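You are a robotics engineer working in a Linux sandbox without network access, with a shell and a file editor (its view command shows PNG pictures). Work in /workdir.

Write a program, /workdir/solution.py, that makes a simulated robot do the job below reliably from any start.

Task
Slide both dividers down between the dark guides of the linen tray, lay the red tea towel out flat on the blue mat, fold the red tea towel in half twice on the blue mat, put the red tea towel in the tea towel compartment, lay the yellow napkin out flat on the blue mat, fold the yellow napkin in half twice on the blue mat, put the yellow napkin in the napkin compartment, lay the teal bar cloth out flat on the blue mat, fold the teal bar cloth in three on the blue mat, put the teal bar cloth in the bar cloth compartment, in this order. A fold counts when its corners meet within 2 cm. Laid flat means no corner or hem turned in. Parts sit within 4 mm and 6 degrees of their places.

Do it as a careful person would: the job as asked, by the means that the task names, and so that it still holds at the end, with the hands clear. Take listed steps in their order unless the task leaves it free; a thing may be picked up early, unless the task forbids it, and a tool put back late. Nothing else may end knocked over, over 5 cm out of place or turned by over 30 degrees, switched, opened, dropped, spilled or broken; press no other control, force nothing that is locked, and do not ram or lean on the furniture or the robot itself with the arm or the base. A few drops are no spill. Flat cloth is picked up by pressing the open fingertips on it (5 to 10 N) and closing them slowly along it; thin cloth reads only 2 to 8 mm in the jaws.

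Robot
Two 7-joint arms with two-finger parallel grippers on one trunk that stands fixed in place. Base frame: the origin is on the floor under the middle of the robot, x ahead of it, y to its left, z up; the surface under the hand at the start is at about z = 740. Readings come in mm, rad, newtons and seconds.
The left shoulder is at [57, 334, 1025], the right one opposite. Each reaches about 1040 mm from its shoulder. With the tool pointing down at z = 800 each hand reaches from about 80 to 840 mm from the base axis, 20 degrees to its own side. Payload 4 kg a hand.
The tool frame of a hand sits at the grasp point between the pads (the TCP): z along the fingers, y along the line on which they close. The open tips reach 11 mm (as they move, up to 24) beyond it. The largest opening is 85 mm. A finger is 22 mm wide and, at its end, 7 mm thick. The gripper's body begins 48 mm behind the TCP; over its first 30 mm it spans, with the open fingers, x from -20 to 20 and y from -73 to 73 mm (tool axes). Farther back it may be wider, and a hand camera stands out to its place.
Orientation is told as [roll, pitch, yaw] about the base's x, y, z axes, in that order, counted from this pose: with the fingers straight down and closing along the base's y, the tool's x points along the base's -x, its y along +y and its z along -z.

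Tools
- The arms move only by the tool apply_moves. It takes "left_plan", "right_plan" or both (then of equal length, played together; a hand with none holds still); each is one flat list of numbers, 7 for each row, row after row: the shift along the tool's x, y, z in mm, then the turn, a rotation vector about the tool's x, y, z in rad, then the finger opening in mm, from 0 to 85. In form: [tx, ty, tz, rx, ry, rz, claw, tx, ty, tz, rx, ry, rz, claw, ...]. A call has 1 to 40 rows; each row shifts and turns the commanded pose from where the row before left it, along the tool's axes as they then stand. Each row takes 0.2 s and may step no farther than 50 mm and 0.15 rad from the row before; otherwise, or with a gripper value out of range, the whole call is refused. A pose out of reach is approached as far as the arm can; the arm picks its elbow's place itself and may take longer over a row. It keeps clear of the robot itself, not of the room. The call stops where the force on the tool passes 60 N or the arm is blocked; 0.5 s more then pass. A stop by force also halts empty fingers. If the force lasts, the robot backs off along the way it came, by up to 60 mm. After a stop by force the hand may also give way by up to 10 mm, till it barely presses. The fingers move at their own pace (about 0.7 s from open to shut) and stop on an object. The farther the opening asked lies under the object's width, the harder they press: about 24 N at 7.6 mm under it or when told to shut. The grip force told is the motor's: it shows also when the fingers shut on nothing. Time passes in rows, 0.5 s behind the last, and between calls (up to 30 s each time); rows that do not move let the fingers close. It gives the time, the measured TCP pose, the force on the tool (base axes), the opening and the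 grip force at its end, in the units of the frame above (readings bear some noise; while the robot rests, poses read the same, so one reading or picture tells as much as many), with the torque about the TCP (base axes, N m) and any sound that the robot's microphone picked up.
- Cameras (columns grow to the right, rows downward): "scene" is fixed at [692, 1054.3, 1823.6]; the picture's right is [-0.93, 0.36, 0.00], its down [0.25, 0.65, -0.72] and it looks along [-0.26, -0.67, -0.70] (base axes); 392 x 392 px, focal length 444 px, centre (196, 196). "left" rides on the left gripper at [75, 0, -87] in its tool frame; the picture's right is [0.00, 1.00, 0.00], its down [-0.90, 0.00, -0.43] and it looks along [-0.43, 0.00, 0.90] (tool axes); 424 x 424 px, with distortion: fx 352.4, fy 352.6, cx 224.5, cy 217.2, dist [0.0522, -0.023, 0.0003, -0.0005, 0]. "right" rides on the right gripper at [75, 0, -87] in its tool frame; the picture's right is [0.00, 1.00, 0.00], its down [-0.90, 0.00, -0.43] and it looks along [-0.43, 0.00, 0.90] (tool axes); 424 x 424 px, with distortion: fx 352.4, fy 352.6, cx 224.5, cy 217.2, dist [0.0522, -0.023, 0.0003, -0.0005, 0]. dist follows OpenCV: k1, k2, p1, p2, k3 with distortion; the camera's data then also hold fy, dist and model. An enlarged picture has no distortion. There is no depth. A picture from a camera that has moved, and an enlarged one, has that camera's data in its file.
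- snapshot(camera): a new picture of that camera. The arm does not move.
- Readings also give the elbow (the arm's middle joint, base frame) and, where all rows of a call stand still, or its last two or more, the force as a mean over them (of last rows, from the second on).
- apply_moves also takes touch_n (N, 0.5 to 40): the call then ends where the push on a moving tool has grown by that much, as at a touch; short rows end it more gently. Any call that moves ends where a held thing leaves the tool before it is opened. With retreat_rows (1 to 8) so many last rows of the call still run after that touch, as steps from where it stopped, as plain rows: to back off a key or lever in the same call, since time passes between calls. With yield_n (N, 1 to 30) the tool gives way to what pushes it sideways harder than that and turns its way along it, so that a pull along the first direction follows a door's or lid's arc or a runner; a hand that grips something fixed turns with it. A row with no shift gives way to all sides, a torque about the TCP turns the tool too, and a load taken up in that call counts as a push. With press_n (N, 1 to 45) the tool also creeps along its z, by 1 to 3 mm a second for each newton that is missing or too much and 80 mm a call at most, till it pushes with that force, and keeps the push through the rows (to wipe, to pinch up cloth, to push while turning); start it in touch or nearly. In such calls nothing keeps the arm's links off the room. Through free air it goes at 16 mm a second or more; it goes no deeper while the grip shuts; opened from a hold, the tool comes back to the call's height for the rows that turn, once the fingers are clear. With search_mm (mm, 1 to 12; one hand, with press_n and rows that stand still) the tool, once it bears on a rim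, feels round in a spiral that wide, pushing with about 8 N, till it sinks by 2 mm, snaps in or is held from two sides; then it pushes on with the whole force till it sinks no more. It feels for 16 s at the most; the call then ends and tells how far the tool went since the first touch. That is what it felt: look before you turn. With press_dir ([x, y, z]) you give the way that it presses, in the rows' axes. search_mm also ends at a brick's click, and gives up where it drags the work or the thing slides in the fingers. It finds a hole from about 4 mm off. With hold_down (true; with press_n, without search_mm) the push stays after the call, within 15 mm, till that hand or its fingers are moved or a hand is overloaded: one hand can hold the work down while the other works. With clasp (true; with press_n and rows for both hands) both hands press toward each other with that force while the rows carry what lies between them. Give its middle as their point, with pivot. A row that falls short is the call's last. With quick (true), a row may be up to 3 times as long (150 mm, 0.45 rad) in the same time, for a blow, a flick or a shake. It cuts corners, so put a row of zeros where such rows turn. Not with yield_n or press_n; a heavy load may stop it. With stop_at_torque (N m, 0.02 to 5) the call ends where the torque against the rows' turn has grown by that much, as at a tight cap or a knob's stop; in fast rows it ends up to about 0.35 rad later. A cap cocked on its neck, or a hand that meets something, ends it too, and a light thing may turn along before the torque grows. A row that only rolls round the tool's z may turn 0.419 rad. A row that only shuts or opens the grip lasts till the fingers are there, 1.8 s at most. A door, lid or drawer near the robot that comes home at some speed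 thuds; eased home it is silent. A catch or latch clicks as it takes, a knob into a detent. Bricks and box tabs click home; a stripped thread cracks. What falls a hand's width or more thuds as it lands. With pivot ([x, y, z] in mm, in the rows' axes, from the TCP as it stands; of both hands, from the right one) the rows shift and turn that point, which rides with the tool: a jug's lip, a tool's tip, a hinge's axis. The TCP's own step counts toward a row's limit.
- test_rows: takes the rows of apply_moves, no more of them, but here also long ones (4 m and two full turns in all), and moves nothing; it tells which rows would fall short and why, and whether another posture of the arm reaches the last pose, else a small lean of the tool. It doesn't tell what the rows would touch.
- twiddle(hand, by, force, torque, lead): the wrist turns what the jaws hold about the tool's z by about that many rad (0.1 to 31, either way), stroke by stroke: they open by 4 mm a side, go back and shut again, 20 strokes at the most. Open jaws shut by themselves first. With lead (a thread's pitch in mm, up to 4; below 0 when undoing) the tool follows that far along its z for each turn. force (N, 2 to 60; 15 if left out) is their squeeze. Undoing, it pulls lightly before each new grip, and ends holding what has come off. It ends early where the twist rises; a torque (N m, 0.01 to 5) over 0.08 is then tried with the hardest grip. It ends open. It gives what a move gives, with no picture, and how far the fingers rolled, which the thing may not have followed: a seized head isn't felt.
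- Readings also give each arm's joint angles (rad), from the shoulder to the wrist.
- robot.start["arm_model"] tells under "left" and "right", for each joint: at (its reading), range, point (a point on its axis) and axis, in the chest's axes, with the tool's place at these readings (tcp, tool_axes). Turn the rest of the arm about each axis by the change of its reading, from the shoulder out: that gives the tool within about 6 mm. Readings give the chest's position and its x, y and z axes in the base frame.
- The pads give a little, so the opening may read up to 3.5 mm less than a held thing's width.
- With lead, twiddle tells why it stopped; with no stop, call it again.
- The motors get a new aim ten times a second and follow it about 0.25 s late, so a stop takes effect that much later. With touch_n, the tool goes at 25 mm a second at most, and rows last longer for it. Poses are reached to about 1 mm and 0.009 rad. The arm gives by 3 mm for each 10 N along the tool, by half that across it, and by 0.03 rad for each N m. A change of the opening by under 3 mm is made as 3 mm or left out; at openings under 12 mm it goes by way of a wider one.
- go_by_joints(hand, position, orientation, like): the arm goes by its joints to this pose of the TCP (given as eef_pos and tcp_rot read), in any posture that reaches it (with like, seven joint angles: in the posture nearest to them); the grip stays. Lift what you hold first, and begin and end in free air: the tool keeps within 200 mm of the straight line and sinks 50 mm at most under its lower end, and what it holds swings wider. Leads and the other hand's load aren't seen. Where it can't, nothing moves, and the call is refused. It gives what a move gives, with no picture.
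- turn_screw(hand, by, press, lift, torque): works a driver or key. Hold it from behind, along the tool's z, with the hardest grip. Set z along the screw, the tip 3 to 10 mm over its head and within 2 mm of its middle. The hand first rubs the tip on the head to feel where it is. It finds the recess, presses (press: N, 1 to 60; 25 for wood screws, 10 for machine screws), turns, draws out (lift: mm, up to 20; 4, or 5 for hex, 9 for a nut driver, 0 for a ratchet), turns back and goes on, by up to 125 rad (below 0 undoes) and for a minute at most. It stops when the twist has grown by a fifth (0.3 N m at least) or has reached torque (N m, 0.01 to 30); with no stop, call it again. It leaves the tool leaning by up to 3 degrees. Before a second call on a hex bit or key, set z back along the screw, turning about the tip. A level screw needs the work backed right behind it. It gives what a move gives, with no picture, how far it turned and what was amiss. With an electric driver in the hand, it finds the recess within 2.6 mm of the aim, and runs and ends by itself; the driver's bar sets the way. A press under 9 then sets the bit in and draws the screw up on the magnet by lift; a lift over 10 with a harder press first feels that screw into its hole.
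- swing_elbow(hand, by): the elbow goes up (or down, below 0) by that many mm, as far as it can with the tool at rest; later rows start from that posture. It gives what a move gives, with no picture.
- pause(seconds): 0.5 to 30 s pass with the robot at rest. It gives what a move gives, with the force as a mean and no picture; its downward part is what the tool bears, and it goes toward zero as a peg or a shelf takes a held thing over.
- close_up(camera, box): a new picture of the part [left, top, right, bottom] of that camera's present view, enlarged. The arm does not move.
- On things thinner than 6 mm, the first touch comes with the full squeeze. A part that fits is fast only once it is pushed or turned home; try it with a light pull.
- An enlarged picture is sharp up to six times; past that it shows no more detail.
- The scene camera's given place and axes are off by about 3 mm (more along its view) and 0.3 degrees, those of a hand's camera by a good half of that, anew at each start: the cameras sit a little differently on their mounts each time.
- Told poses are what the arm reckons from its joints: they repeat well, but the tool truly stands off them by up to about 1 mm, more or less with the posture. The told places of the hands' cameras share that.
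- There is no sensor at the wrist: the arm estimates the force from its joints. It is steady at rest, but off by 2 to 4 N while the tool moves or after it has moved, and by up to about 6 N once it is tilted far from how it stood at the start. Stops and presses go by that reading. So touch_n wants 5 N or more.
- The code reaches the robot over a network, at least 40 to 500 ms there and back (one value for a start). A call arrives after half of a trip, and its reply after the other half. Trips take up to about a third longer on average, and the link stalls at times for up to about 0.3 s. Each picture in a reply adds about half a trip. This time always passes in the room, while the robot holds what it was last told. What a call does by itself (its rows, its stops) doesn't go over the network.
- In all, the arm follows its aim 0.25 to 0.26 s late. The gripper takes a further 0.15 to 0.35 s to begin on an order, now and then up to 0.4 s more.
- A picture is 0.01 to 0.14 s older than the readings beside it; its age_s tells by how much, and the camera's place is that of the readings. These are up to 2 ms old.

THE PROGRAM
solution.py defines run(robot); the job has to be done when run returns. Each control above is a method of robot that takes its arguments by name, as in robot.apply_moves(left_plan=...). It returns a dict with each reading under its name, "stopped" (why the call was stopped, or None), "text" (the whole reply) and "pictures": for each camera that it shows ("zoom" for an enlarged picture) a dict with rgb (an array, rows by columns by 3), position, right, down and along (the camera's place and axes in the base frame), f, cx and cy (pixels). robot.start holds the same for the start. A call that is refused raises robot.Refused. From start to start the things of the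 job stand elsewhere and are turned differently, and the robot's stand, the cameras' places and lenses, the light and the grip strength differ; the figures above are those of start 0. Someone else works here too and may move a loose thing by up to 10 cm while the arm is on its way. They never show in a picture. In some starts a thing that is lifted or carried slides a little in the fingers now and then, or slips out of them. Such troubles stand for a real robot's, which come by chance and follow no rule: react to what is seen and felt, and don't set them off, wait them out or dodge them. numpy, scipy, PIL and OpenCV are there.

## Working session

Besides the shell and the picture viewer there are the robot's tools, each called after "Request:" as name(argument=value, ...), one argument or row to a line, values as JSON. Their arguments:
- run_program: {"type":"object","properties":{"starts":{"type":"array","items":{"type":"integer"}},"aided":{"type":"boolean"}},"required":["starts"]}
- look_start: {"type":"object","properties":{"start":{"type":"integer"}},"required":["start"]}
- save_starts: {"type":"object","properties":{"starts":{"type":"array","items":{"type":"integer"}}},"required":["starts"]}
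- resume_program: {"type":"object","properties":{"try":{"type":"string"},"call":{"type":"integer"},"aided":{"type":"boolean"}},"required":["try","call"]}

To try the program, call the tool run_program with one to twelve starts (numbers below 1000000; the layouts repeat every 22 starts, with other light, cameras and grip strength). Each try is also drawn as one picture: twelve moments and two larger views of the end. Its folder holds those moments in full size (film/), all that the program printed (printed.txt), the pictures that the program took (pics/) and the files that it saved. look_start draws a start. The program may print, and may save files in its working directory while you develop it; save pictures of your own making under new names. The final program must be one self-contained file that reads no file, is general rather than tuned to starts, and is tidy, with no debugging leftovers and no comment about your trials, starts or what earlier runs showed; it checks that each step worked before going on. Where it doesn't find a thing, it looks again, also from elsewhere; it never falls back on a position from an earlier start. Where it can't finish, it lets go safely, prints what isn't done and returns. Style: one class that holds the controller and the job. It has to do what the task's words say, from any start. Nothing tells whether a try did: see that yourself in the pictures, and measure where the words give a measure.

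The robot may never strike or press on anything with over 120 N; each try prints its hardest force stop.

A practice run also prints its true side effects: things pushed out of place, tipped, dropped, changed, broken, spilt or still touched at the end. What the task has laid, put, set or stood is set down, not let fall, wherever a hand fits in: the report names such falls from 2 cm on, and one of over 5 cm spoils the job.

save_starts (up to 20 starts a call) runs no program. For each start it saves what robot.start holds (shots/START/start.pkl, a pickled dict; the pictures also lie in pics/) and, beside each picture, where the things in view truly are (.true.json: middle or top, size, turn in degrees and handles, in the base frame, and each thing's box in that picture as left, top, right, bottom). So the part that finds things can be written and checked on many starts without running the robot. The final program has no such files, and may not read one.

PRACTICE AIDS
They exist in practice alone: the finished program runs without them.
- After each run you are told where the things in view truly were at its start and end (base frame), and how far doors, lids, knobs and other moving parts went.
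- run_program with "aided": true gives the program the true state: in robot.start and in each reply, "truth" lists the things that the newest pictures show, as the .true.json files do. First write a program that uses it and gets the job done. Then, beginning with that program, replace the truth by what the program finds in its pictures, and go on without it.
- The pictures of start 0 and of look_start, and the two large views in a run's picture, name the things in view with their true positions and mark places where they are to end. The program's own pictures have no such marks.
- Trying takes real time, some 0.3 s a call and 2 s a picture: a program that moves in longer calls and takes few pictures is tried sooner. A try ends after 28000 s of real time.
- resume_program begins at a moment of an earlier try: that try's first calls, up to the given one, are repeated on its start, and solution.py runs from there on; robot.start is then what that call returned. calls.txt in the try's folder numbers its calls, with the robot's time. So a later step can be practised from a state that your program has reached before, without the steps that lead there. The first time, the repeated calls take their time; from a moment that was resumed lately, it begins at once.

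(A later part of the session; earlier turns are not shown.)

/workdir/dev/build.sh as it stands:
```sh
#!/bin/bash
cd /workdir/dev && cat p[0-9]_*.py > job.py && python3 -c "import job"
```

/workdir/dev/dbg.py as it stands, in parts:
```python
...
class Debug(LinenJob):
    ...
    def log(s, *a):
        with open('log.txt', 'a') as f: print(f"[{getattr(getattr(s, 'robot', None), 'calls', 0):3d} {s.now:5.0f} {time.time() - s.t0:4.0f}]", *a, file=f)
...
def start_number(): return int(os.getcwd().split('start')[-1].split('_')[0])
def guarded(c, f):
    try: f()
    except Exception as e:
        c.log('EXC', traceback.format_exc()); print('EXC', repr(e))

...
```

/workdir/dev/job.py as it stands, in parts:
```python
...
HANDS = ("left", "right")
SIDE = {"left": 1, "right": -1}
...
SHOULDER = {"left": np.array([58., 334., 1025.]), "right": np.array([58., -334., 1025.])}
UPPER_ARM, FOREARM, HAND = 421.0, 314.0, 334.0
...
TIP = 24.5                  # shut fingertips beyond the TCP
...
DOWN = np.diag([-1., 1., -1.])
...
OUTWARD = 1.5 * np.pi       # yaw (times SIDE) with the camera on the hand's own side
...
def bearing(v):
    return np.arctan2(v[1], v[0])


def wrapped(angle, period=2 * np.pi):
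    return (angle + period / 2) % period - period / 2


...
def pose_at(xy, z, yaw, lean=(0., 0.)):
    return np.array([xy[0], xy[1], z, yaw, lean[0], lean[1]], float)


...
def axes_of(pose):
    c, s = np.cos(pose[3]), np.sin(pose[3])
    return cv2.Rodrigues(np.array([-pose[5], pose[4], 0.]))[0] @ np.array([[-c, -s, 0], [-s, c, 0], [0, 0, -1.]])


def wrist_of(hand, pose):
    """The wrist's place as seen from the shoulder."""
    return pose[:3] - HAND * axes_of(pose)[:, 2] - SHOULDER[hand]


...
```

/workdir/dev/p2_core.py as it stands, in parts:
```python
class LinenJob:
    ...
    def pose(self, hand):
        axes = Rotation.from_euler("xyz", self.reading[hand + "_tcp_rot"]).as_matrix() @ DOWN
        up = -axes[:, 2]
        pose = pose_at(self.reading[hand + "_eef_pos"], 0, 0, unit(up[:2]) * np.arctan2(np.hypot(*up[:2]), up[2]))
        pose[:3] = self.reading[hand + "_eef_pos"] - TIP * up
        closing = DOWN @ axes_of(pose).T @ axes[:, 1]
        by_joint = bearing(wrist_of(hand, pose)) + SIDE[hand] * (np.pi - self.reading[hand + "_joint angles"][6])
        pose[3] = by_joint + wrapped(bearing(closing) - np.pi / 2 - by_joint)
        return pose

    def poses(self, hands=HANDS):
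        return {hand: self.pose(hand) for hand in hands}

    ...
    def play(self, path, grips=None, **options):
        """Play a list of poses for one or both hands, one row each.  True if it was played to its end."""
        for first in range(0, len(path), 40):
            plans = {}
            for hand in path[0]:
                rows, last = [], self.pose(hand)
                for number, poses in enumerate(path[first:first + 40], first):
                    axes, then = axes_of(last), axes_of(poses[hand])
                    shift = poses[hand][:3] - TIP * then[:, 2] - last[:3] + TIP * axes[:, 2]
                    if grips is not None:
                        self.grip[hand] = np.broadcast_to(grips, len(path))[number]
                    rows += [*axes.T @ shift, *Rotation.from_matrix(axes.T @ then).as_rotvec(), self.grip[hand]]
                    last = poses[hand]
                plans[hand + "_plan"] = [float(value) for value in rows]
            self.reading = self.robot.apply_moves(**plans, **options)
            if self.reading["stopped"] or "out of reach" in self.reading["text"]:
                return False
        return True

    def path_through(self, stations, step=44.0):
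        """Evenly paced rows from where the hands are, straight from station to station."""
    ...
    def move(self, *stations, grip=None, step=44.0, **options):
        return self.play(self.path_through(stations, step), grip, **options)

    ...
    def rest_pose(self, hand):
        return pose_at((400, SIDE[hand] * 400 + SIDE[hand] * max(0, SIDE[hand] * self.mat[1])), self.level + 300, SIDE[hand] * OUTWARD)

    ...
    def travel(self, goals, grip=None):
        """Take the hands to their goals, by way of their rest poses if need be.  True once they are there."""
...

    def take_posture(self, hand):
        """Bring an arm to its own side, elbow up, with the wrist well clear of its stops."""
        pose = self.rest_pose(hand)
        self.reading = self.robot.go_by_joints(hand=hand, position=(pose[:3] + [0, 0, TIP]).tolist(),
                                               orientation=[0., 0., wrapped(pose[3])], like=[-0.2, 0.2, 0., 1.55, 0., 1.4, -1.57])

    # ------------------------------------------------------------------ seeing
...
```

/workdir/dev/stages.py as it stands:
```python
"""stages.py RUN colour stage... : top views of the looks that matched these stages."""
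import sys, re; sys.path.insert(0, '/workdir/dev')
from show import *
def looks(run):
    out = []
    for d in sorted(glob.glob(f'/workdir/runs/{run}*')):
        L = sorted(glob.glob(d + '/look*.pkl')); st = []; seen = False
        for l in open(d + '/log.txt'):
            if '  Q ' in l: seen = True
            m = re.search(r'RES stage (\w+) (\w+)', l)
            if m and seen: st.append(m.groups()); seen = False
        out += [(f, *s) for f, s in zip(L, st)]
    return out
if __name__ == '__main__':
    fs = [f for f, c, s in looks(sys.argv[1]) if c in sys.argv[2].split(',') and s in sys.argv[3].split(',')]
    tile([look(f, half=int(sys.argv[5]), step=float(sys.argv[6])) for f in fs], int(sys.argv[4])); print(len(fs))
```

```bash
cd /workdir; cat dev/feat.py; for k in 0 1 2; do python3 dev/feat.py 061,062,063 $k | cut -c1-190; echo; done
```

```text
import sys, re, pickle; sys.path.insert(0, '/workdir/dev')
from stages import *
from job import *
rows = []
for run in sys.argv[1].split(','):
    for f, c, s in looks(run):
        L = pickle.load(open(f, 'rb')); T = L['truth']; sh = L['shape']
        if c == 'teal' or not T: continue
        P = np.array(T['own_corners']); d = np.linalg.norm(P[:, None, :2] - P[None, :, :2], axis=2); op = T['lies_open']
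        kind = 0 if op > .85 else 1 if .42 < op < .6 and d.max() > 240 else 2 if .2 < op < .33 and s == '2' else -1
        if kind != int(sys.argv[2]): continue
        size = np.array(CLOTHS[c]['size']) / [[1, 1], [1, 2], [2, 2]][kind]
        q, m = quad_of(sh['outline']); q = LinenJob.facing(q, -LEFTWARD)  # near-right, far-right, far-left, near-left
        sides = np.linalg.norm(np.roll(q, -1, 0) - q, axis=1) - np.tile(size[::-1], 2)
        blunt = np.array([np.linalg.norm(sh['outline'] - k, axis=1).min() for k in q])
        ex = np.sort(cv2.minAreaRect(sh['outline'].astype(np.float32))[1]) - np.sort(size)
        err = d.max() if kind == 2 else np.sort(d + 999 * np.eye(4), 1)[:, 0].max() if kind == 1 else P[:, 2].max() - 743
        rows.append((err, f"{f.split('/')[-2][-3:]} {c[0]} {s:4} err {err:3.0f} zmax {P[:, 2].max() - 742:2.0f} top {T['top_z'] - 742:2.0f} area {100 * (sh['area'] / size.prod() - 1):5.1f} misfit {m:4.1f} sides {sides.round().astype(int)} blunt {blunt.round().astype(int)} excess {ex.round().astype(int)}", f))
for r in sorted(rows): print(r[1])
pickle.dump([r[2] for r in sorted(rows)], open('/tmp/feat.pkl', 'wb'))
103 y 0    err   0 zmax  1 top  7 area  -1.4 misfit  3.4 sides [-6 -5  0 -1] blunt [1 1 3 3] excess [2 4]
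107 y 0    err   0 zmax  1 top  8 area  -0.9 misfit  4.6 sides [ 0 -5 -4  0] blunt [2 3 4 3] excess [2 3]
107 y 0    err   0 zmax  1 top  8 area  -1.0 misfit  3.9 sides [ 0 -5 -4  0] blunt [2 3 3 3] excess [2 2]
107 y 0    err   0 zmax  1 top  8 area  -1.1 misfit  3.9 sides [ 0 -6 -4  0] blunt [2 3 3 3] excess [2 3]
107 y 0    err   0 zmax  1 top  8 area  -1.1 misfit  4.0 sides [ 0 -5 -4  0] blunt [2 4 4 3] excess [2 3]
107 y 0    err   0 zmax  1 top  8 area  -1.1 misfit  4.7 sides [ 0 -5 -4  0] blunt [1 3 3 3] excess [2 3]
107 y 0    err   0 zmax  1 top  8 area  -1.1 misfit  4.7 sides [ 0 -6 -4 -1] blunt [1 3 3 2] excess [2 3]
107 y 0    err   0 zmax  1 top  8 area  -1.2 misfit  4.0 sides [ 0 -5 -4  0] blunt [2 3 4 3] excess [1 2]
107 y 0    err   0 zmax  1 top  8 area  -1.3 misfit  3.9 sides [ 0 -6 -5 -1] blunt [2 3 3 2] excess [1 3]
107 y 0    err   0 zmax  1 top  8 area  -1.4 misfit  4.6 sides [ 0 -6 -4 -1] blunt [1 3 3 2] excess [2 2]
108 r 0    err   0 zmax  1 top 12 area  -2.1 misfit  5.1 sides [-5 -7 -5  0] blunt [3 3 0 3] excess [2 2]
109 y 0    err   0 zmax  1 top  6 area  -0.8 misfit  4.9 sides [-5 -1  0 -2] blunt [2 4 3 2] excess [2 3]
111 y 0    err   0 zmax  1 top  6 area   0.6 misfit  3.5 sides [-2 -1  1  1] blunt [2 1 2 2] excess [3 4]
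112 r 0    err   0 zmax  1 top  9 area  -2.8 misfit  4.5 sides [ -8 -11  -1  -3] blunt [6 1 1 5] excess [ 1 -1]
119 y 0    err   0 zmax  1 top  6 area  -2.1 misfit  4.9 sides [-6 -5 -2 -2] blunt [2 3 2 3] excess [-1  2]
t88 y 0    err   0 zmax  1 top  7 area  -0.9 misfit  3.4 sides [-7 -2  0  1] blunt [3 4 3 4] excess [1 3]
t96 r 0    err   0 zmax  1 top  6 area  -0.6 misfit  2.8 sides [-2 -5 -2  1] blunt [3 2 4 4] excess [1 4]
t96 y 0    err   0 zmax  1 top  8 area  -2.3 misfit  4.3 sides [-3 -8 -1 -4] blunt [2 2 2 1] excess [-1  7]
117 y 0    err   1 zmax  2 top  7 area  -1.2 misfit  5.3 sides [ 3 -4 -7 -2] blunt [2 4 2 2] excess [3 3]
117 y 0    err   1 zmax  2 top  8 area  -1.5 misfit  6.0 sides [-2 -6 -6  1] blunt [1 2 2 7] excess [1 3]
118 r 0    err   1 zmax  2 top 12 area  -2.3 misfit  4.6 sides [ -6 -12  -1   1] blunt [4 0 5 2] excess [1 2]
t97 y 0    err   1 zmax  2 top  5 area  -2.4 misfit  3.2 sides [-6 -5 -1 -6] blunt [2 1 4 1] excess [1 1]
105 r 0    err   2 zmax  3 top  5 area  -0.8 misfit  3.3 sides [-2 -4 -1 -2] blunt [1 1 3 4] excess [3 1]
105 y 0    err   2 zmax  3 top  8 area  -3.0 misfit  6.6 sides [-8 -4 -2 -8] blunt [2 4 1 0] excess [-2  5]
118 r none err   2 zmax  3 top 13 area  -1.7 misfit  5.0 sides [-4 -6 -4 -2] blunt [2 5 5 2] excess [1 4]
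t91 y 0    err   2 zmax  3 top  9 area  -2.8 misfit  5.3 sides [-9 -3 -7 -2] blunt [2 1 6 5] excess [-2  1]
110 r 0    err   3 zmax  4 top  8 area  -1.7 misfit  5.3 sides [ -8 -12   1   2] blunt [3 2 1 6] excess [3 3]
115 y 0    err   3 zmax  4 top 11 area  -2.2 misfit  7.3 sides [-4 -5 -1 -3] blunt [2 4 8 4] excess [1 3]
t85 y 0    err   3 zmax  4 top 16 area  -1.9 misfit  5.7 sides [-11   3   2  -7] blunt [6 8 1 2] excess [2 2]
104 r 0    err   4 zmax  5 top  7 area  -0.3 misfit  3.0 sides [-1 -1 -1 -1] blunt [2 1 4 3] excess [2 3]
t91 y 0    err   4 zmax  5 top 10 area  -2.9 misfit  6.1 sides [-12  -3  -4   0] blunt [2 3 5 4] excess [-3  2]
t90 r 0    err   5 zmax  6 top 11 area  -4.2 misfit  5.9 sides [-13  -4  -4  -9] blunt [2 7 1 1] excess [-1 -2]
106 r none err   6 zmax  7 top 11 area  -2.0 misfit  7.6 sides [ -5 -10  -5   4] blunt [8 1 2 6] excess [2 5]
113 y 0    err   6 zmax  7 top  7 area  -1.0 misfit  3.0 sides [-3 -4 -1 -2] blunt [2 1 3 3] excess [0 7]
t99 y 0    err   7 zmax  8 top  8 area  -2.4 misfit  6.8 sides [-11  -7   1  -1] blunt [3 1 2 4] excess [1 3]
t93 r 0    err  10 zmax 11 top 11 area  -2.3 misfit  8.5 sides [-9 -6 -2 -3] blunt [3 0 1 6] excess [ 2 -1]
t87 r 0    err  13 zmax 14 top 14 area  -4.9 misfit  9.2 sides [-13  -5  -7  -7] blunt [ 8 11  3  1] excess [-2  2]
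t86 r 0    err  14 zmax 15 top 15 area  -4.1 misfit  5.0 sides [-14  -7  -5  -2] blunt [4 7 4 2] excess [-2  0]
102 r none err  18 zmax 19 top 19 area  -5.3 misfit 18.6 sides [ -6 -12 -10  -8] blunt [23  7  3  2] excess [-1 -1]
110 r none err  18 zmax 19 top 19 area  -4.4 misfit  8.8 sides [ -9  -3 -14  -5] blunt [4 3 0 1] excess [-1  3]

105 r 1    err   4 zmax  3 top 16 area  -0.2 misfit  5.0 sides [ 1 -2 -4  2] blunt [2 1 0 6] excess [4 3]
105 y 1    err   6 zmax  5 top 13 area  -0.8 misfit  3.6 sides [-4 -2 -1  3] blunt [5 4 0 2] excess [1 3]
111 y 1    err   6 zmax  2 top 21 area  -4.1 misfit  4.3 sides [-10   3  -7   3] blunt [3 5 3 3] excess [-4  3]
104 r 1    err   6 zmax  3 top 14 area   0.5 misfit  4.6 sides [ 1  0 -3  3] blunt [4 1 0 5] excess [4 4]
t96 r 1    err   7 zmax  3 top 14 area  -1.1 misfit  4.5 sides [-5 -1 -1  3] blunt [4 0 0 6] excess [3 3]
109 y 1    err   7 zmax  2 top 16 area   0.3 misfit  6.8 sides [ 1  2 -6  4] blunt [4 3 9 3] excess [2 6]
117 y 1    err   7 zmax  2 top 15 area  -0.7 misfit  9.8 sides [-2 -5 -1  6] blunt [ 3 14  3  8] excess [3 5]
112 r 1    err   8 zmax  3 top 24 area  -2.7 misfit  5.2 sides [-11  -5   3   1] blunt [5 4 0 5] excess [2 1]
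115 y 1    err   9 zmax  7 top 12 area   0.6 misfit  3.8 sides [-5 -1  2  5] blunt [4 1 1 3] excess [2 5]
t96 y 1    err   9 zmax  1 top 11 area   1.2 misfit  2.8 sides [ 0 -4  0  6] blunt [3 2 1 4] excess [2 6]
103 y 1    err  11 zmax  2 top 20 area  -4.4 misfit  3.0 sides [-10   0  -7   4] blunt [4 3 3 4] excess [-6  6]
117 y 1    err  11 zmax  3 top 17 area   1.0 misfit  6.1 sides [ 2 -1 -3  7] blunt [3 1 5 8] excess [2 6]
110 r 1    err  12 zmax  3 top 17 area  -2.9 misfit  6.4 sides [-7 -5 -4  9] blunt [8 1 0 8] excess [3 7]
t85 y 1    err  13 zmax  7 top 28 area -10.9 misfit 13.1 sides [ -3 -14 -22   6] blunt [11  3  1 12] excess [-1  4]
t97 y 1    err  13 zmax  3 top 16 area  -1.0 misfit  3.2 sides [-4 -2  0 -1] blunt [3 4 2 1] excess [1 1]
t85 y 1    err  13 zmax  6 top 22 area  -3.1 misfit  7.1 sides [-7  3 -7  5] blunt [9 2 1 3] excess [-3  6]
t99 y 1    err  14 zmax  9 top 24 area  -5.6 misfit  5.8 sides [  0  -1 -16  -1] blunt [5 8 4 1] excess [-1  1]
t87 r 1    err  15 zmax 15 top 26 area  -4.0 misfit 13.2 sides [-8 -8  0  3] blunt [12  1  1  8] excess [5 2]
113 y 1    err  15 zmax  7 top 14 area   0.2 misfit  5.8 sides [-5  1  2  1] blunt [2 8 3 1] excess [2 2]
108 r 1    err  17 zmax 21 top 21 area  -0.3 misfit  7.7 sides [ 0 -5 -5  3] blunt [5 0 0 6] excess [8 3]
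t88 y 1    err  19 zmax  1 top 22 area  -1.6 misfit  9.7 sides [ -4   2 -10  11] blunt [ 3  3  1 13] excess [-1 11]
t91 y none err  20 zmax 21 top 25 area -27.2 misfit 43.0 sides [  60    4  -23 -128] blunt [ 2 29  4 20] excess [ 1 -8]
t93 r 1    err  21 zmax 13 top 15 area  -0.9 misfit  4.0 sides [-1 -4 -2  1] blunt [4 1 1 5] excess [2 2]
t91 y 1    err  21 zmax  4 top 14 area   0.4 misfit  3.3 sides [ 2 -1 -3 -1] blunt [1 2 1 5] excess [4 1]
t90 r 1    err  21 zmax  8 top 26 area  -5.8 misfit  5.8 sides [  0  -2 -17  -1] blunt [4 5 1 2] excess [-3  1]
119 y 1    err  21 zmax  1 top 26 area   0.2 misfit 11.6 sides [ 0 -7  5  1] blunt [ 3  3 12  6] excess [6 1]
t91 y 1    err  25 zmax 20 top 20 area  -0.9 misfit 22.6 sides [-2 -9  2 14] blunt [ 6  3  6 28] excess [ 4 11]
118 r 1    err  28 zmax 13 top 28 area  -3.9 misfit  7.7 sides [-10  -5   0   2] blunt [7 5 2 3] excess [0 4]
t88 y 1    err  30 zmax  1 top 27 area  -4.7 misfit 15.1 sides [  0  -2 -16   6] blunt [ 2  6  0 20] excess [4 6]
t91 y 1    err  35 zmax  5 top 17 area   3.7 misfit  6.5 sides [-5  0 13  4] blunt [2 6 6 8] excess [12  6]
t91 y 1    err  36 zmax  4 top 23 area  -1.3 misfit 13.5 sides [  9 -17  -4   8] blunt [ 2  4  0 17] excess [10  3]
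t86 r 1    err  43 zmax 11 top 18 area  -8.7 misfit  7.4 sides [-10  -3 -16   2] blunt [ 7 11  0  4] excess [-8  3]
t91 y 1    err  53 zmax  4 top 23 area   1.1 misfit 12.1 sides [  4 -11   5  -2] blunt [2 4 8 6] excess [10  9]
t91 y 1    err  57 zmax  4 top 24 area   1.5 misfit 12.5 sides [ 5 -9  5 -3] blunt [ 2  5 14  6] excess [10  9]
t91 y 1    err  58 zmax  4 top 21 area   3.5 misfit 12.8 sides [  6 -15   8   0] blunt [1 6 2 8] excess [12  8]
t91 y 1    err  60 zmax  4 top 23 area   4.2 misfit 12.6 sides [  8 -13   7  -1] blunt [1 7 2 6] excess [13  8]
t91 y 1    err  61 zmax  7 top 23 area   4.7 misfit  9.3 sides [11 -9  6 -4] blunt [ 1 10  3  5] excess [14  4]

111 y 2    err   6 zmax  4 top 31 area  -5.3 misfit  8.8 sides [-10  -2  -2   0] blunt [ 4  4 12  3] excess [1 1]
117 y 2    err   9 zmax  7 top 27 area   0.1 misfit  6.4 sides [-2 -7  3  4] blunt [4 8 3 3] excess [3 4]
117 y 2    err  10 zmax  4 top 21 area  -1.2 misfit  2.9 sides [ 4 -9  2 -4] blunt [4 1 3 2] excess [-3  5]
113 y 2    err  12 zmax  5 top 16 area   0.0 misfit  2.6 sides [-2 -3  2 -1] blunt [1 4 3 2] excess [0 3]
115 y 2    err  12 zmax  6 top 23 area  -0.8 misfit  2.5 sides [-1 -1  2 -6] blunt [4 2 3 2] excess [0 4]
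t96 y 2    err  13 zmax  3 top 17 area   1.6 misfit  7.4 sides [ 8 -4  2 -4] blunt [ 3 10  2  3] excess [-2  9]
105 r 2    err  14 zmax  5 top 22 area   0.1 misfit  4.3 sides [ 4 -3 -3 -3] blunt [5 1 2 3] excess [6 0]
110 r 2    err  14 zmax 11 top 21 area  -0.9 misfit  3.0 sides [ 0 -3 -1 -4] blunt [3 2 3 4] excess [ 3 -1]
105 r 2    err  14 zmax  5 top 22 area  -0.9 misfit  4.6 sides [ 4 -4 -3 -4] blunt [4 0 4 4] excess [ 6 -2]
112 r 2    err  16 zmax  7 top 32 area  -0.7 misfit 10.3 sides [ 2 -2 -1 -2] blunt [ 7 14  2  1] excess [4 0]
112 r 2    err  16 zmax  7 top 32 area  -1.0 misfit 10.3 sides [ 2 -5 -1 -3] blunt [ 6 14  1  1] excess [ 4 -1]
109 y 2    err  17 zmax  9 top 20 area   3.1 misfit  4.3 sides [ 4  0  2 -1] blunt [6 2 2 1] excess [2 5]
t96 r 2    err  19 zmax  5 top 28 area  -0.0 misfit  3.7 sides [ 2 -2  2 -7] blunt [5 2 2 2] excess [ 4 -2]
t97 y 2    err  19 zmax  3 top 24 area  -0.1 misfit  7.8 sides [  4 -13   5   5] blunt [9 8 2 4] excess [3 6]
t96 r 2    err  21 zmax  5 top 28 area   1.6 misfit  4.4 sides [ 3  0  2 -4] blunt [6 3 2 2] excess [4 1]
119 y 2    err  21 zmax  5 top 33 area   1.1 misfit  2.4 sides [-4 -2  8 -3] blunt [1 2 2 4] excess [-1  9]
t87 r 2    err  22 zmax 13 top 33 area  -2.7 misfit  5.2 sides [-6 -4 -1  0] blunt [5 3 6 3] excess [1 2]
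t87 r 2    err  24 zmax 13 top 34 area  -0.2 misfit  6.2 sides [-3  1 -2  2] blunt [8 3 3 1] excess [2 5]
105 y 2    err  26 zmax  6 top 33 area  -0.3 misfit  9.1 sides [-2 -4  5  0] blunt [11  2  2  2] excess [3 6]
104 r 2    err  26 zmax  5 top 22 area   3.8 misfit  8.2 sides [ 8 -2  0  3] blunt [8 1 2 2] excess [10  4]
104 r 2    err  26 zmax  5 top 23 area   2.5 misfit  7.7 sides [ 7 -2  0 -2] blunt [7 0 3 1] excess [11  1]
109 y 2    err  30 zmax  8 top 25 area   3.3 misfit  8.2 sides [10 -1 -2  2] blunt [ 7 10  1  3] excess [ 3 10]
t93 r 2    err  31 zmax  8 top 32 area   3.1 misfit  4.5 sides [ 2 -2  2  2] blunt [4 1 1 3] excess [7 3]
t93 r 2    err  31 zmax  8 top 32 area   4.9 misfit  5.1 sides [1 3 3 5] blunt [4 2 2 2] excess [8 6]
115 y 2    err  37 zmax  5 top 23 area   2.1 misfit 15.0 sides [23 -8 -5  1] blunt [20  2  2  2] excess [-1 21]
115 y 2    err  38 zmax  6 top 23 area  -2.7 misfit  7.7 sides [  1  -1   5 -12] blunt [8 2 7 2] excess [7 9]
t90 r 2    err  38 zmax  7 top 37 area   3.4 misfit  3.8 sides [-3  6  1  5] blunt [2 6 2 2] excess [4 9]
t99 y 2    err  38 zmax 10 top 27 area   0.3 misfit 15.0 sides [15 -9 -7  4] blunt [20  4  4  1] excess [ 2 13]
t90 r 2    err  39 zmax  7 top 36 area   4.0 misfit  5.5 sides [-3  6  1  9] blunt [2 6 8 2] excess [ 3 13]
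110 r 2    err  40 zmax 16 top 24 area   5.3 misfit 12.3 sides [ 8  1 -2 16] blunt [16  3  4  8] excess [11 13]
110 r 2    err  40 zmax 16 top 24 area   4.9 misfit 11.2 sides [ 7  1 -3 15] blunt [15  3  3  8] excess [11 13]
110 r 2    err  41 zmax 16 top 24 area   5.1 misfit 11.9 sides [ 7  0 -2 15] blunt [15  3  3  8] excess [10 13]
115 y 2    err  41 zmax  9 top 22 area   0.2 misfit 10.6 sides [13 -8  2 -7] blunt [10  3  6  4] excess [ 7 15]
108 r 2    err  44 zmax 18 top 23 area   6.2 misfit 16.1 sides [26 -3 -4 -1] blunt [23  1  2  1] excess [26  0]
108 r 2    err  44 zmax 18 top 23 area   7.0 misfit 16.3 sides [26 -2 -4 -1] blunt [23  2  2  1] excess [26  2]
118 r 2    err  51 zmax 12 top 37 area   1.1 misfit 14.0 sides [11 -6 -4  2] blunt [16  3  3  4] excess [11  2]
109 y 2    err  52 zmax  7 top 32 area   2.7 misfit  8.7 sides [ 8  1 -1 -2] blunt [8 8 1 5] excess [ 2 17]
t91 y 2    err  56 zmax  4 top 20 area  15.4 misfit  2.4 sides [ 4 11 15  8] blunt [1 3 4 0] excess [12 15]
103 y 2    err  59 zmax  4 top 37 area  -8.0 misfit  8.7 sides [-10   6 -14  -5] blunt [ 5  2 13  0] excess [-8 10]
t86 r 2    err  66 zmax 10 top 27 area   3.1 misfit 22.2 sides [ 16  10 -13   8] blunt [26 14  1  0] excess [17 12]
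t86 r 2    err  69 zmax  9 top 25 area   4.3 misfit 21.2 sides [ 13  13 -13  11] blunt [24 14  1  1] excess [18 14]
118 r 2    err  71 zmax 14 top 36 area  10.1 misfit 24.2 sides [24  8 -4 16] blunt [29  5  2  2] excess [20 16]
118 r 2    err  72 zmax 15 top 36 area   9.9 misfit 23.6 sides [23  7 -4 16] blunt [29  4  1  2] excess [19 16]
```

```bash
cd /workdir/dev; python3 - <<'EOF'
import re
def sub(f, a, b):
    s = open(f).read(); assert s.count(a) == 1, (f, a, s.count(a)); open(f, 'w').write(s.replace(a, b))
# posture
sub('p2_core.py', '''        by_joint = bearing(wrist_of(hand, pose)) + SIDE[hand] * (np.pi - self.reading[hand + "_joint angles"][6])
''', '''        joints = self.reading[hand + "_joint angles"]
        by_joint = bearing(wrist_of(hand, pose)) + SIDE[hand] * (np.pi - joints[6] - np.pi * round(joints[4] / np.pi))
''')
sub('p2_core.py', '''        for first in range(0, len(path), 40):
            plans = {}
''', '''        lead = self.path_through(path[:1], 45)[:-1]
        if grips is not None:
            grips = np.pad(np.broadcast_to(grips, len(path)), (len(lead), 0), "edge")
        path = lead + path
        for first in range(0, len(path), 40):
            plans = {}
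''')
sub('p2_core.py', "self.grip[hand] = np.broadcast_to(grips, len(path))[number]", "self.grip[hand] = grips[number]")
sub('p2_core.py', '''    def take_posture(self, hand):
        """Bring an arm to its own side, elbow up, with the wrist well clear of its stops."""
        pose = self.rest_pose(hand)
        self.reading = self.robot.go_by_joints(hand=hand, position=(pose[:3] + [0, 0, TIP]).tolist(),
                                               orientation=[0., 0., wrapped(pose[3])], like=[-0.2, 0.2, 0., 1.55, 0., 1.4, -1.57])
''', '''    def go_by_joints(self, hand, pose, like):
        axes = axes_of(pose)
        self.reading = self.robot.go_by_joints(hand=hand, position=(pose[:3] - TIP * axes[:, 2]).tolist(),
                                               orientation=Rotation.from_matrix(axes @ DOWN).as_euler("xyz").tolist(), like=list(like))

    def take_posture(self, hand):
        """Bring an arm to its own side, elbow up, with the wrist well clear of its stops."""
        self.go_by_joints(hand, self.rest_pose(hand), [-0.2, 0.2, 0., 1.55, 0., 1.4, -1.57])

    def unwind(self):
        """Put right an arm that has wound itself round, by way of a pose with shoulder and wrist straight."""
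        for hand in HANDS:
            if np.abs(self.reading[hand + "_joint angles"][0:5:2]).max() > 1.6:
                self.travel({hand: self.rest_pose(hand) for hand in HANDS}, 85)
                tips = SHOULDER[hand] + [(FOREARM + HAND) * np.sin(2.2), 0, UPPER_ARM + (FOREARM + HAND) * np.cos(2.2)]
                straight = pose_at(tips, tips[2], SIDE[hand] * OUTWARD, (2.2 - np.pi, 0))
                self.move({hand: straight})
                self.go_by_joints(hand, straight, [0., 0., 0., 2.2, 0., 0., -1.57])
                self.take_posture(hand)
''')
EOF
./build.sh; cd ..; cat > solution.py <<'EOF'
import sys; sys.path.insert(0, '/workdir/dev')
from dbg import *
def run(robot):
    n = start_number(); c = Debug(robot)
    def go():
        for h in HANDS: c.take_posture(h)
        cases = [[[-1.3, .4, -1.5, 1.7, -2.7, -1.4, 1.3], [1.9, -.7, 1.3, 1.7, .7, 1.7, -2.2]],
                 [[0, .3, 0, 1.6, 2.9, -1.4, 1.6], [-2.8, -.3, -2.8, 1.6, 0, 1.4, -1.57]],
                 [[2.6, -.5, 2.4, 1.6, -2.7, -1.4, 1.3], [-1.8, .8, -2, 1.8, 1, 1.4, -1.57]]]
        for case in cases:
            for h, like in zip(HANDS, case):
                tips = SHOULDER[h] + [(FOREARM + HAND) * np.sin(2.2), 0, UPPER_ARM + (FOREARM + HAND) * np.cos(2.2)]
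                st = pose_at(tips, tips[2], SIDE[h] * OUTWARD, (2.2 - np.pi, 0))
                try:
                    c.go_by_joints(h, st, [0., 0., 0., 2.2, 0., 0., -1.57])
                    l = np.array(like, float); l2 = l.copy(); l2[1] *= .15; l2[5] *= .1
                    c.go_by_joints(h, st, l2.tolist())
                    c.go_by_joints(h, c.rest_pose(h), like)
                except robot.Refused: pass
            c.log('UNWIND', c.poses())
            try: c.unwind()
            except robot.Refused: pass
    guarded(c, go)
EOF
```

```text
(no output)
```

Request:
run_program(
  starts=[1],
  aided=true,
)

```text
start 1: the program ran to its end; ended at 228 s after 42 calls; force stops 0; side effects: none; picture: runs/064_start1/film.png
truly, at the start (base frame, mm): bamboo divider middle [743.0, -114.0, 766.0], turned -101.0 degrees; bamboo divider middle [792.0, -124.0, 766.0], turned -101.0 degrees; red tea towel middle [656.0, 362.0, 758.0], its own corners [[732.0, 419.0, 741.0], [763.0, 350.0, 741.0], [724.0, 280.0, 741.0], [620.0, 453.0, 742.0]], 23% lying open; blue mat top [490.0, -40.0, 742.0], turned -90.0 degrees; tea towel compartment top [726.0, -460.0, 748.0], turned -90.0 degrees; yellow napkin middle [430.0, 330.0, 755.0], its own corners [[402.0, 426.0, 741.0], [385.0, 292.0, 743.0], [434.0, 267.0, 758.0], [477.0, 432.0, 741.0]], 33% lying open; napkin compartment top [545.0, -460.0, 748.0], turned -90.0 degrees; teal bar cloth middle [764.0, 107.0, 762.0], its own corners [[835.0, 109.0, 744.0], [753.0, 18.0, 746.0], [820.0, 66.0, 760.0], [694.0, 223.0, 746.0]], 27% lying open; bar cloth compartment top [394.0, -460.0, 748.0], turned -90.0 degrees; divider rest middle [768.0, -119.0, 750.0], turned -101.0 degrees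; bamboo linen tray middle [575.0, -460.0, 764.0], turned -90.0 degrees
truly, at the end (base frame, mm): bamboo divider middle [743.0, -114.0, 766.0], turned -101.0 degrees; bamboo divider middle [792.0, -124.0, 766.0], turned -101.0 degrees; red tea towel middle [656.0, 362.0, 758.0], its own corners [[732.0, 419.0, 741.0], [763.0, 350.0, 741.0], [724.0, 280.0, 741.0], [620.0, 453.0, 742.0]], 23% lying open; blue mat top [490.0, -40.0, 742.0], turned -90.0 degrees; tea towel compartment top [726.0, -460.0, 748.0], turned -90.0 degrees; yellow napkin middle [430.0, 330.0, 755.0], its own corners [[402.0, 426.0, 741.0], [385.0, 292.0, 743.0], [434.0, 267.0, 758.0], [477.0, 432.0, 741.0]], 33% lying open; napkin compartment top [545.0, -460.0, 748.0], turned -90.0 degrees; teal bar cloth middle [764.0, 107.0, 762.0], its own corners [[835.0, 109.0, 744.0], [753.0, 18.0, 746.0], [820.0, 66.0, 760.0], [694.0, 223.0, 746.0]], 27% lying open; bar cloth compartment top [394.0, -460.0, 748.0], turned -90.0 degrees; bamboo linen tray middle [575.0, -460.0, 764.0], turned -90.0 degrees
```

```bash
cd /workdir; cut -c1-260 runs/064_start1/log.txt
```

```text
[  1    13    7]     . go_by 0  l[ 400  400 1066] w85.0 F[-0.3  0.1  0.3] j[-0.3  0.1 -0.1  1.7  0.   1.4 -1.4]
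[  2    25   15]     . go_by 0  r[ 400 -400 1067] w85.0 F[ 0.1  0.2 -1.3] j[-0.3  0.1 -0.1  1.7  0.   1.4 -1.4]
[  3    30   18]     . go_by 0  l[ 562  334 1079] w85.0 F[-0.7 -0.2 -0.2] j[ 0.  -0.   0.1  2.2 -0.4  0.  -1.2]
[  4    38   23]     . go_by 0  l[ 562  334 1079] w85.0 F[0.1 1.2 0.2] j[ 0.1 -0.   0.1  2.2 -0.4  0.  -1.2]
[  5    46   28]     . go_by 0  l[ 400  400 1067] w85.0 F[1.1 1.4 0. ] j[-1.3  0.4 -1.5  1.7 -2.7 -1.5  1.3]
[  6    51   31]     . go_by 0  r[ 562 -334 1079] w85.0 F[ 1.6  1.6 -3.7] j[ 0.  -0.   0.1  2.2 -0.6  0.  -0.9]
[  7    54   33]     . go_by 0  r[ 562 -334 1080] w85.0 F[ 1.2  0.4 -4.3] j[ 0.1 -0.   0.1  2.2 -0.6  0.  -0.9]
[  8    59   36]     . go_by 0  r[ 400 -400 1066] w85.0 F[ 2.3  0.7 -0.4] j[ 1.8 -0.7  1.3  1.7  0.6  1.6 -2.1]
[  8    59   36] UNWIND {'left': array([ 400.35,  399.9 , 1042.3 ,    4.71,   -0.  ,   -0.  ]), 'right': array([ 399.8 , -399.9 , 1041.9 ,   -4.71,    0.  ,   -0.  ])}
[  9    60   37]     . apply 1  l[ 400  401 1066] w85.0 F[0.3 1.3 0. ] j[-1.3  0.4 -1.5  1.7 -2.7 -1.5  1.3] r[ 400 -400 1067] w85.0 F[ 2.2  0.7 -0.3] j[ 1.8 -0.7  1.3  1.7  0.6  1.6 -2.1]
[ 10    64   39]     . apply 9  l[ 562  334 1080] w85.0 F[ 0.3 -0.1 -1.6] j[-1.1  0.  -1.   2.2 -2.3 -0.   0.8]
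[ 11    71   43]     . go_by 0  l[ 562  334 1079] w85.0 F[ 1.6 -0.4 -0.5] j[-0.9  0.  -0.8  2.2 -2.3 -0.   0.8]
[ 12    78   48]     . go_by 0  l[ 399  400 1066] w85.0 F[ 0.1 -0.5  0.9] j[-0.4  0.1 -0.2  1.7  0.   1.4 -1.4]
[ 13    79   48]     . apply 1  l[ 401  400 1066] w85.0 F[ 0.3 -0.3  1.3] j[-0.4  0.1 -0.2  1.7  0.   1.3 -1.4] r[ 400 -400 1066] w85.0 F[ 1.9  0.7 -0.6] j[ 1.8 -0.7  1.3  1.7  0.6  1.6 -2.1]
[ 14    82   50]     . apply 9  r[ 562 -334 1080] w85.0 F[ 1.4  0.5 -4.3] j[ 1.8 -0.6  1.3  2.2  1.7  0.7 -3. ]
[ 15    89   54]     . go_by 0  r[ 562 -334 1079] w85.0 F[-0.2  1.  -4. ] j[ 0.7 -0.   0.7  2.2 -0.   0.  -1.5]
[ 16    93   58]     . go_by 0  r[ 400 -400 1066] w85.0 F[ 1.5 -0.3 -0.7] j[-0.3  0.1 -0.2  1.7  0.   1.3 -1.4]
[ 17    98   61]     . go_by 0  l[ 562  333 1079] w85.0 F[ 0.8  0.2 -0.9] j[ 0.1 -0.   0.2  2.2 -0.5  0.  -1.1]
[ 18   108   67]     . go_by 0  l[ 562  334 1080] w85.0 F[ 0.5  0.4 -0.3] j[ 0.2 -0.   0.2  2.2  2.5 -0.   2.2]
[ 19   113   70]     . go_by 0  l[ 400  400 1067] w85.0 F[-0.1 -0.3  0.6] j[ 0.5  0.1  0.8  1.7  3.1 -1.4  1.9]
[ 20   118   73]     . go_by 0  r[ 562 -334 1080] w85.0 F[ 1.6  0.6 -4.3] j[ 0.1 -0.   0.1  2.2 -0.4  0.  -1.2]
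[ 21   124   77]     . go_by 0  r[ 562 -334 1079] w85.0 F[ 0.4  0.6 -4.7] j[-1.8 -0.1 -1.7  2.2 -1.6  0.2  0. ]
[ 22   129   80]     . go_by 0  r[ 400 -400 1066] w85.0 F[ 0.5  0.5 -1.6] j[-2.8 -0.1 -2.5  1.7 -0.1  1.4 -1.2]
[ 22   129   80] UNWIND {'left': array([ 400.4 ,  399.95, 1042.3 ,   -1.57,   -0.  ,    0.  ]), 'right': array([ 400.  , -399.95, 1041.9 ,   -4.71,   -0.  ,   -0.  ])}
[ 23   138   86]     . apply 40  l[ 400  400 1067] w85.0 F[0.  0.  1.6] j[ 0.9  0.7  1.9  1.7  2.5 -1.7 -2.7] r[ 400 -400 1066] w85.0 F[ 0.6  0.1 -1.7] j[-2.8 -0.1 -2.5  1.7 -0.1  1.4 -1.2]
[ 24   140   87]     . apply 7  l[ 399  401 1065] w85.0 F[0.5 0.7 0.9] j[ 0.6  1.   2.2  1.7  2.3 -2.1 -3.1] r[ 400 -400 1066] w85.0 F[ 0.1  0.  -1.7] j[-2.8 -0.1 -2.5  1.7 -0.1  1.4 -1.2] left hand out of reach, approached as far as the arm can: row 6 (row 6:
[ 25   141   88]     . apply 2  l[ 398  401 1066] w85.0 F[0.2 0.8 1. ] j[ 0.6  1.   2.2  1.7  2.3 -2.  -3.1] r[ 400 -400 1066] w85.0 F[ 0.   0.  -1.7] j[-2.8 -0.1 -2.5  1.7 -0.1  1.4 -1.2] left hand out of reach, approached as far as the arm can: row 1 (row 1:
[ 26   142   89]     . apply 9  l[ 405  398 1065] w85.0 F[0.7 0.  0.5] j[ 0.7  1.   2.3  1.8  2.2 -2.  -3.1] left hand out of reach, approached as far as the arm can: row 1 (row 1: joint 6, 7 at its end (1 is at the shoulder); short by 12.0 mm and 0.052 rad)
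[ 27   150   94]     . go_by 0  l[ 562  334 1079] w85.0 F[1.8 0.6 0.2] j[ 0.7 -0.   0.8  2.2 -0.2 -0.  -1.4]
[ 28   155   97]     . go_by 0  l[ 400  400 1067] w85.0 F[0.6 0.1 0.6] j[-0.4  0.1 -0.2  1.7  0.   1.4 -1.4]
[ 29   156   98]     . apply 1  l[ 400  400 1067] w85.0 F[0.5 0.2 0.9] j[-0.4  0.1 -0.2  1.7  0.   1.4 -1.4] r[ 400 -400 1068] w85.0 F[-0.5 -0.3 -2.1] j[-2.8 -0.1 -2.5  1.7 -0.1  1.4 -1.2]
[ 30   161  101]     . apply 8  r[ 562 -335 1078] w85.0 F[ 1.2  0.8 -3.6] j[-1.9 -0.5 -1.3  2.2 -1.6  0.7 -0.1]
[ 31   168  105]     . go_by 0  r[ 562 -334 1079] w85.0 F[ 1.2 -0.1 -3.2] j[ 0.6 -0.   0.6  2.2 -0.4  0.  -1.1]
[ 32   173  108]     . go_by 0  r[ 399 -400 1066] w85.0 F[-0.7  1.1 -1.4] j[-0.3  0.1 -0.2  1.7  0.   1.4 -1.4]
[ 33   178  111]     . go_by 0  l[ 562  333 1079] w85.0 F[ 0.3  0.7 -1.6] j[ 0.2 -0.   0.2  2.2 -0.3  0.  -1.2]
[ 34   185  116]     . go_by 0  l[ 562  333 1079] w85.0 F[ 0.4  0.5 -0.1] j[-0.1 -0.  -0.1  2.2 -0.5  0.  -1.1]
[ 35   195  122]     . go_by 0  l[ 400  400 1067] w85.0 F[-0.1  1.5  0.3] j[ 2.1 -0.1  2.3  1.7 -3.1 -1.4  1.7]
[ 36   200  126]     . go_by 0  r[ 561 -334 1079] w85.0 F[ 1.4  0.2 -3.5] j[ 0.1 -0.   0.2  2.2 -0.4  0.  -1.2]
[ 37   204  128]     . go_by 0  r[ 562 -334 1079] w85.0 F[ 1.5  0.5 -4.5] j[ 0.2 -0.   0.3  2.2 -0.4  0.  -1.2]
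[ 38   209  132]     . go_by 0  r[ 400 -400 1067] w85.0 F[ 1.9 -1.  -0.7] j[-1.3  0.5 -1.6  1.7  0.5  1.5 -1.9]
[ 38   209  132] UNWIND {'left': array([ 399.95,  399.75, 1042.  ,    4.71,   -0.  ,    0.  ]), 'right': array([ 400.2 , -399.9 , 1042.4 ,   -4.71,   -0.  ,   -0.  ])}
[ 39   210  133]     . apply 1  l[ 400  400 1067] w85.0 F[ 0.5 -0.1  0.6] j[ 2.1 -0.1  2.3  1.7 -3.1 -1.4  1.7] r[ 400 -400 1066] w85.0 F[ 2.2 -1.4 -0.6] j[-1.3  0.5 -1.6  1.7  0.5  1.5 -1.9]
[ 40   213  135]     . apply 9  l[ 562  334 1078] w85.0 F[ 0.5 -0.1  0.3] j[ 0.9 -0.   0.9  2.2 -2.4 -0.   0.9]
[ 41   220  140]     . go_by 0  l[ 562  334 1078] w85.0 F[ 0.5 -1.1 -0.3] j[ 0.7 -0.   0.7  2.2 -2.4  0.   0.9]
[ 42   228  145]     . go_by 0  l[ 400  400 1066] w85.0 F[0.9 0.7 0.4] j[-0.4  0.1 -0.2  1.7  0.   1.4 -1.4]
```

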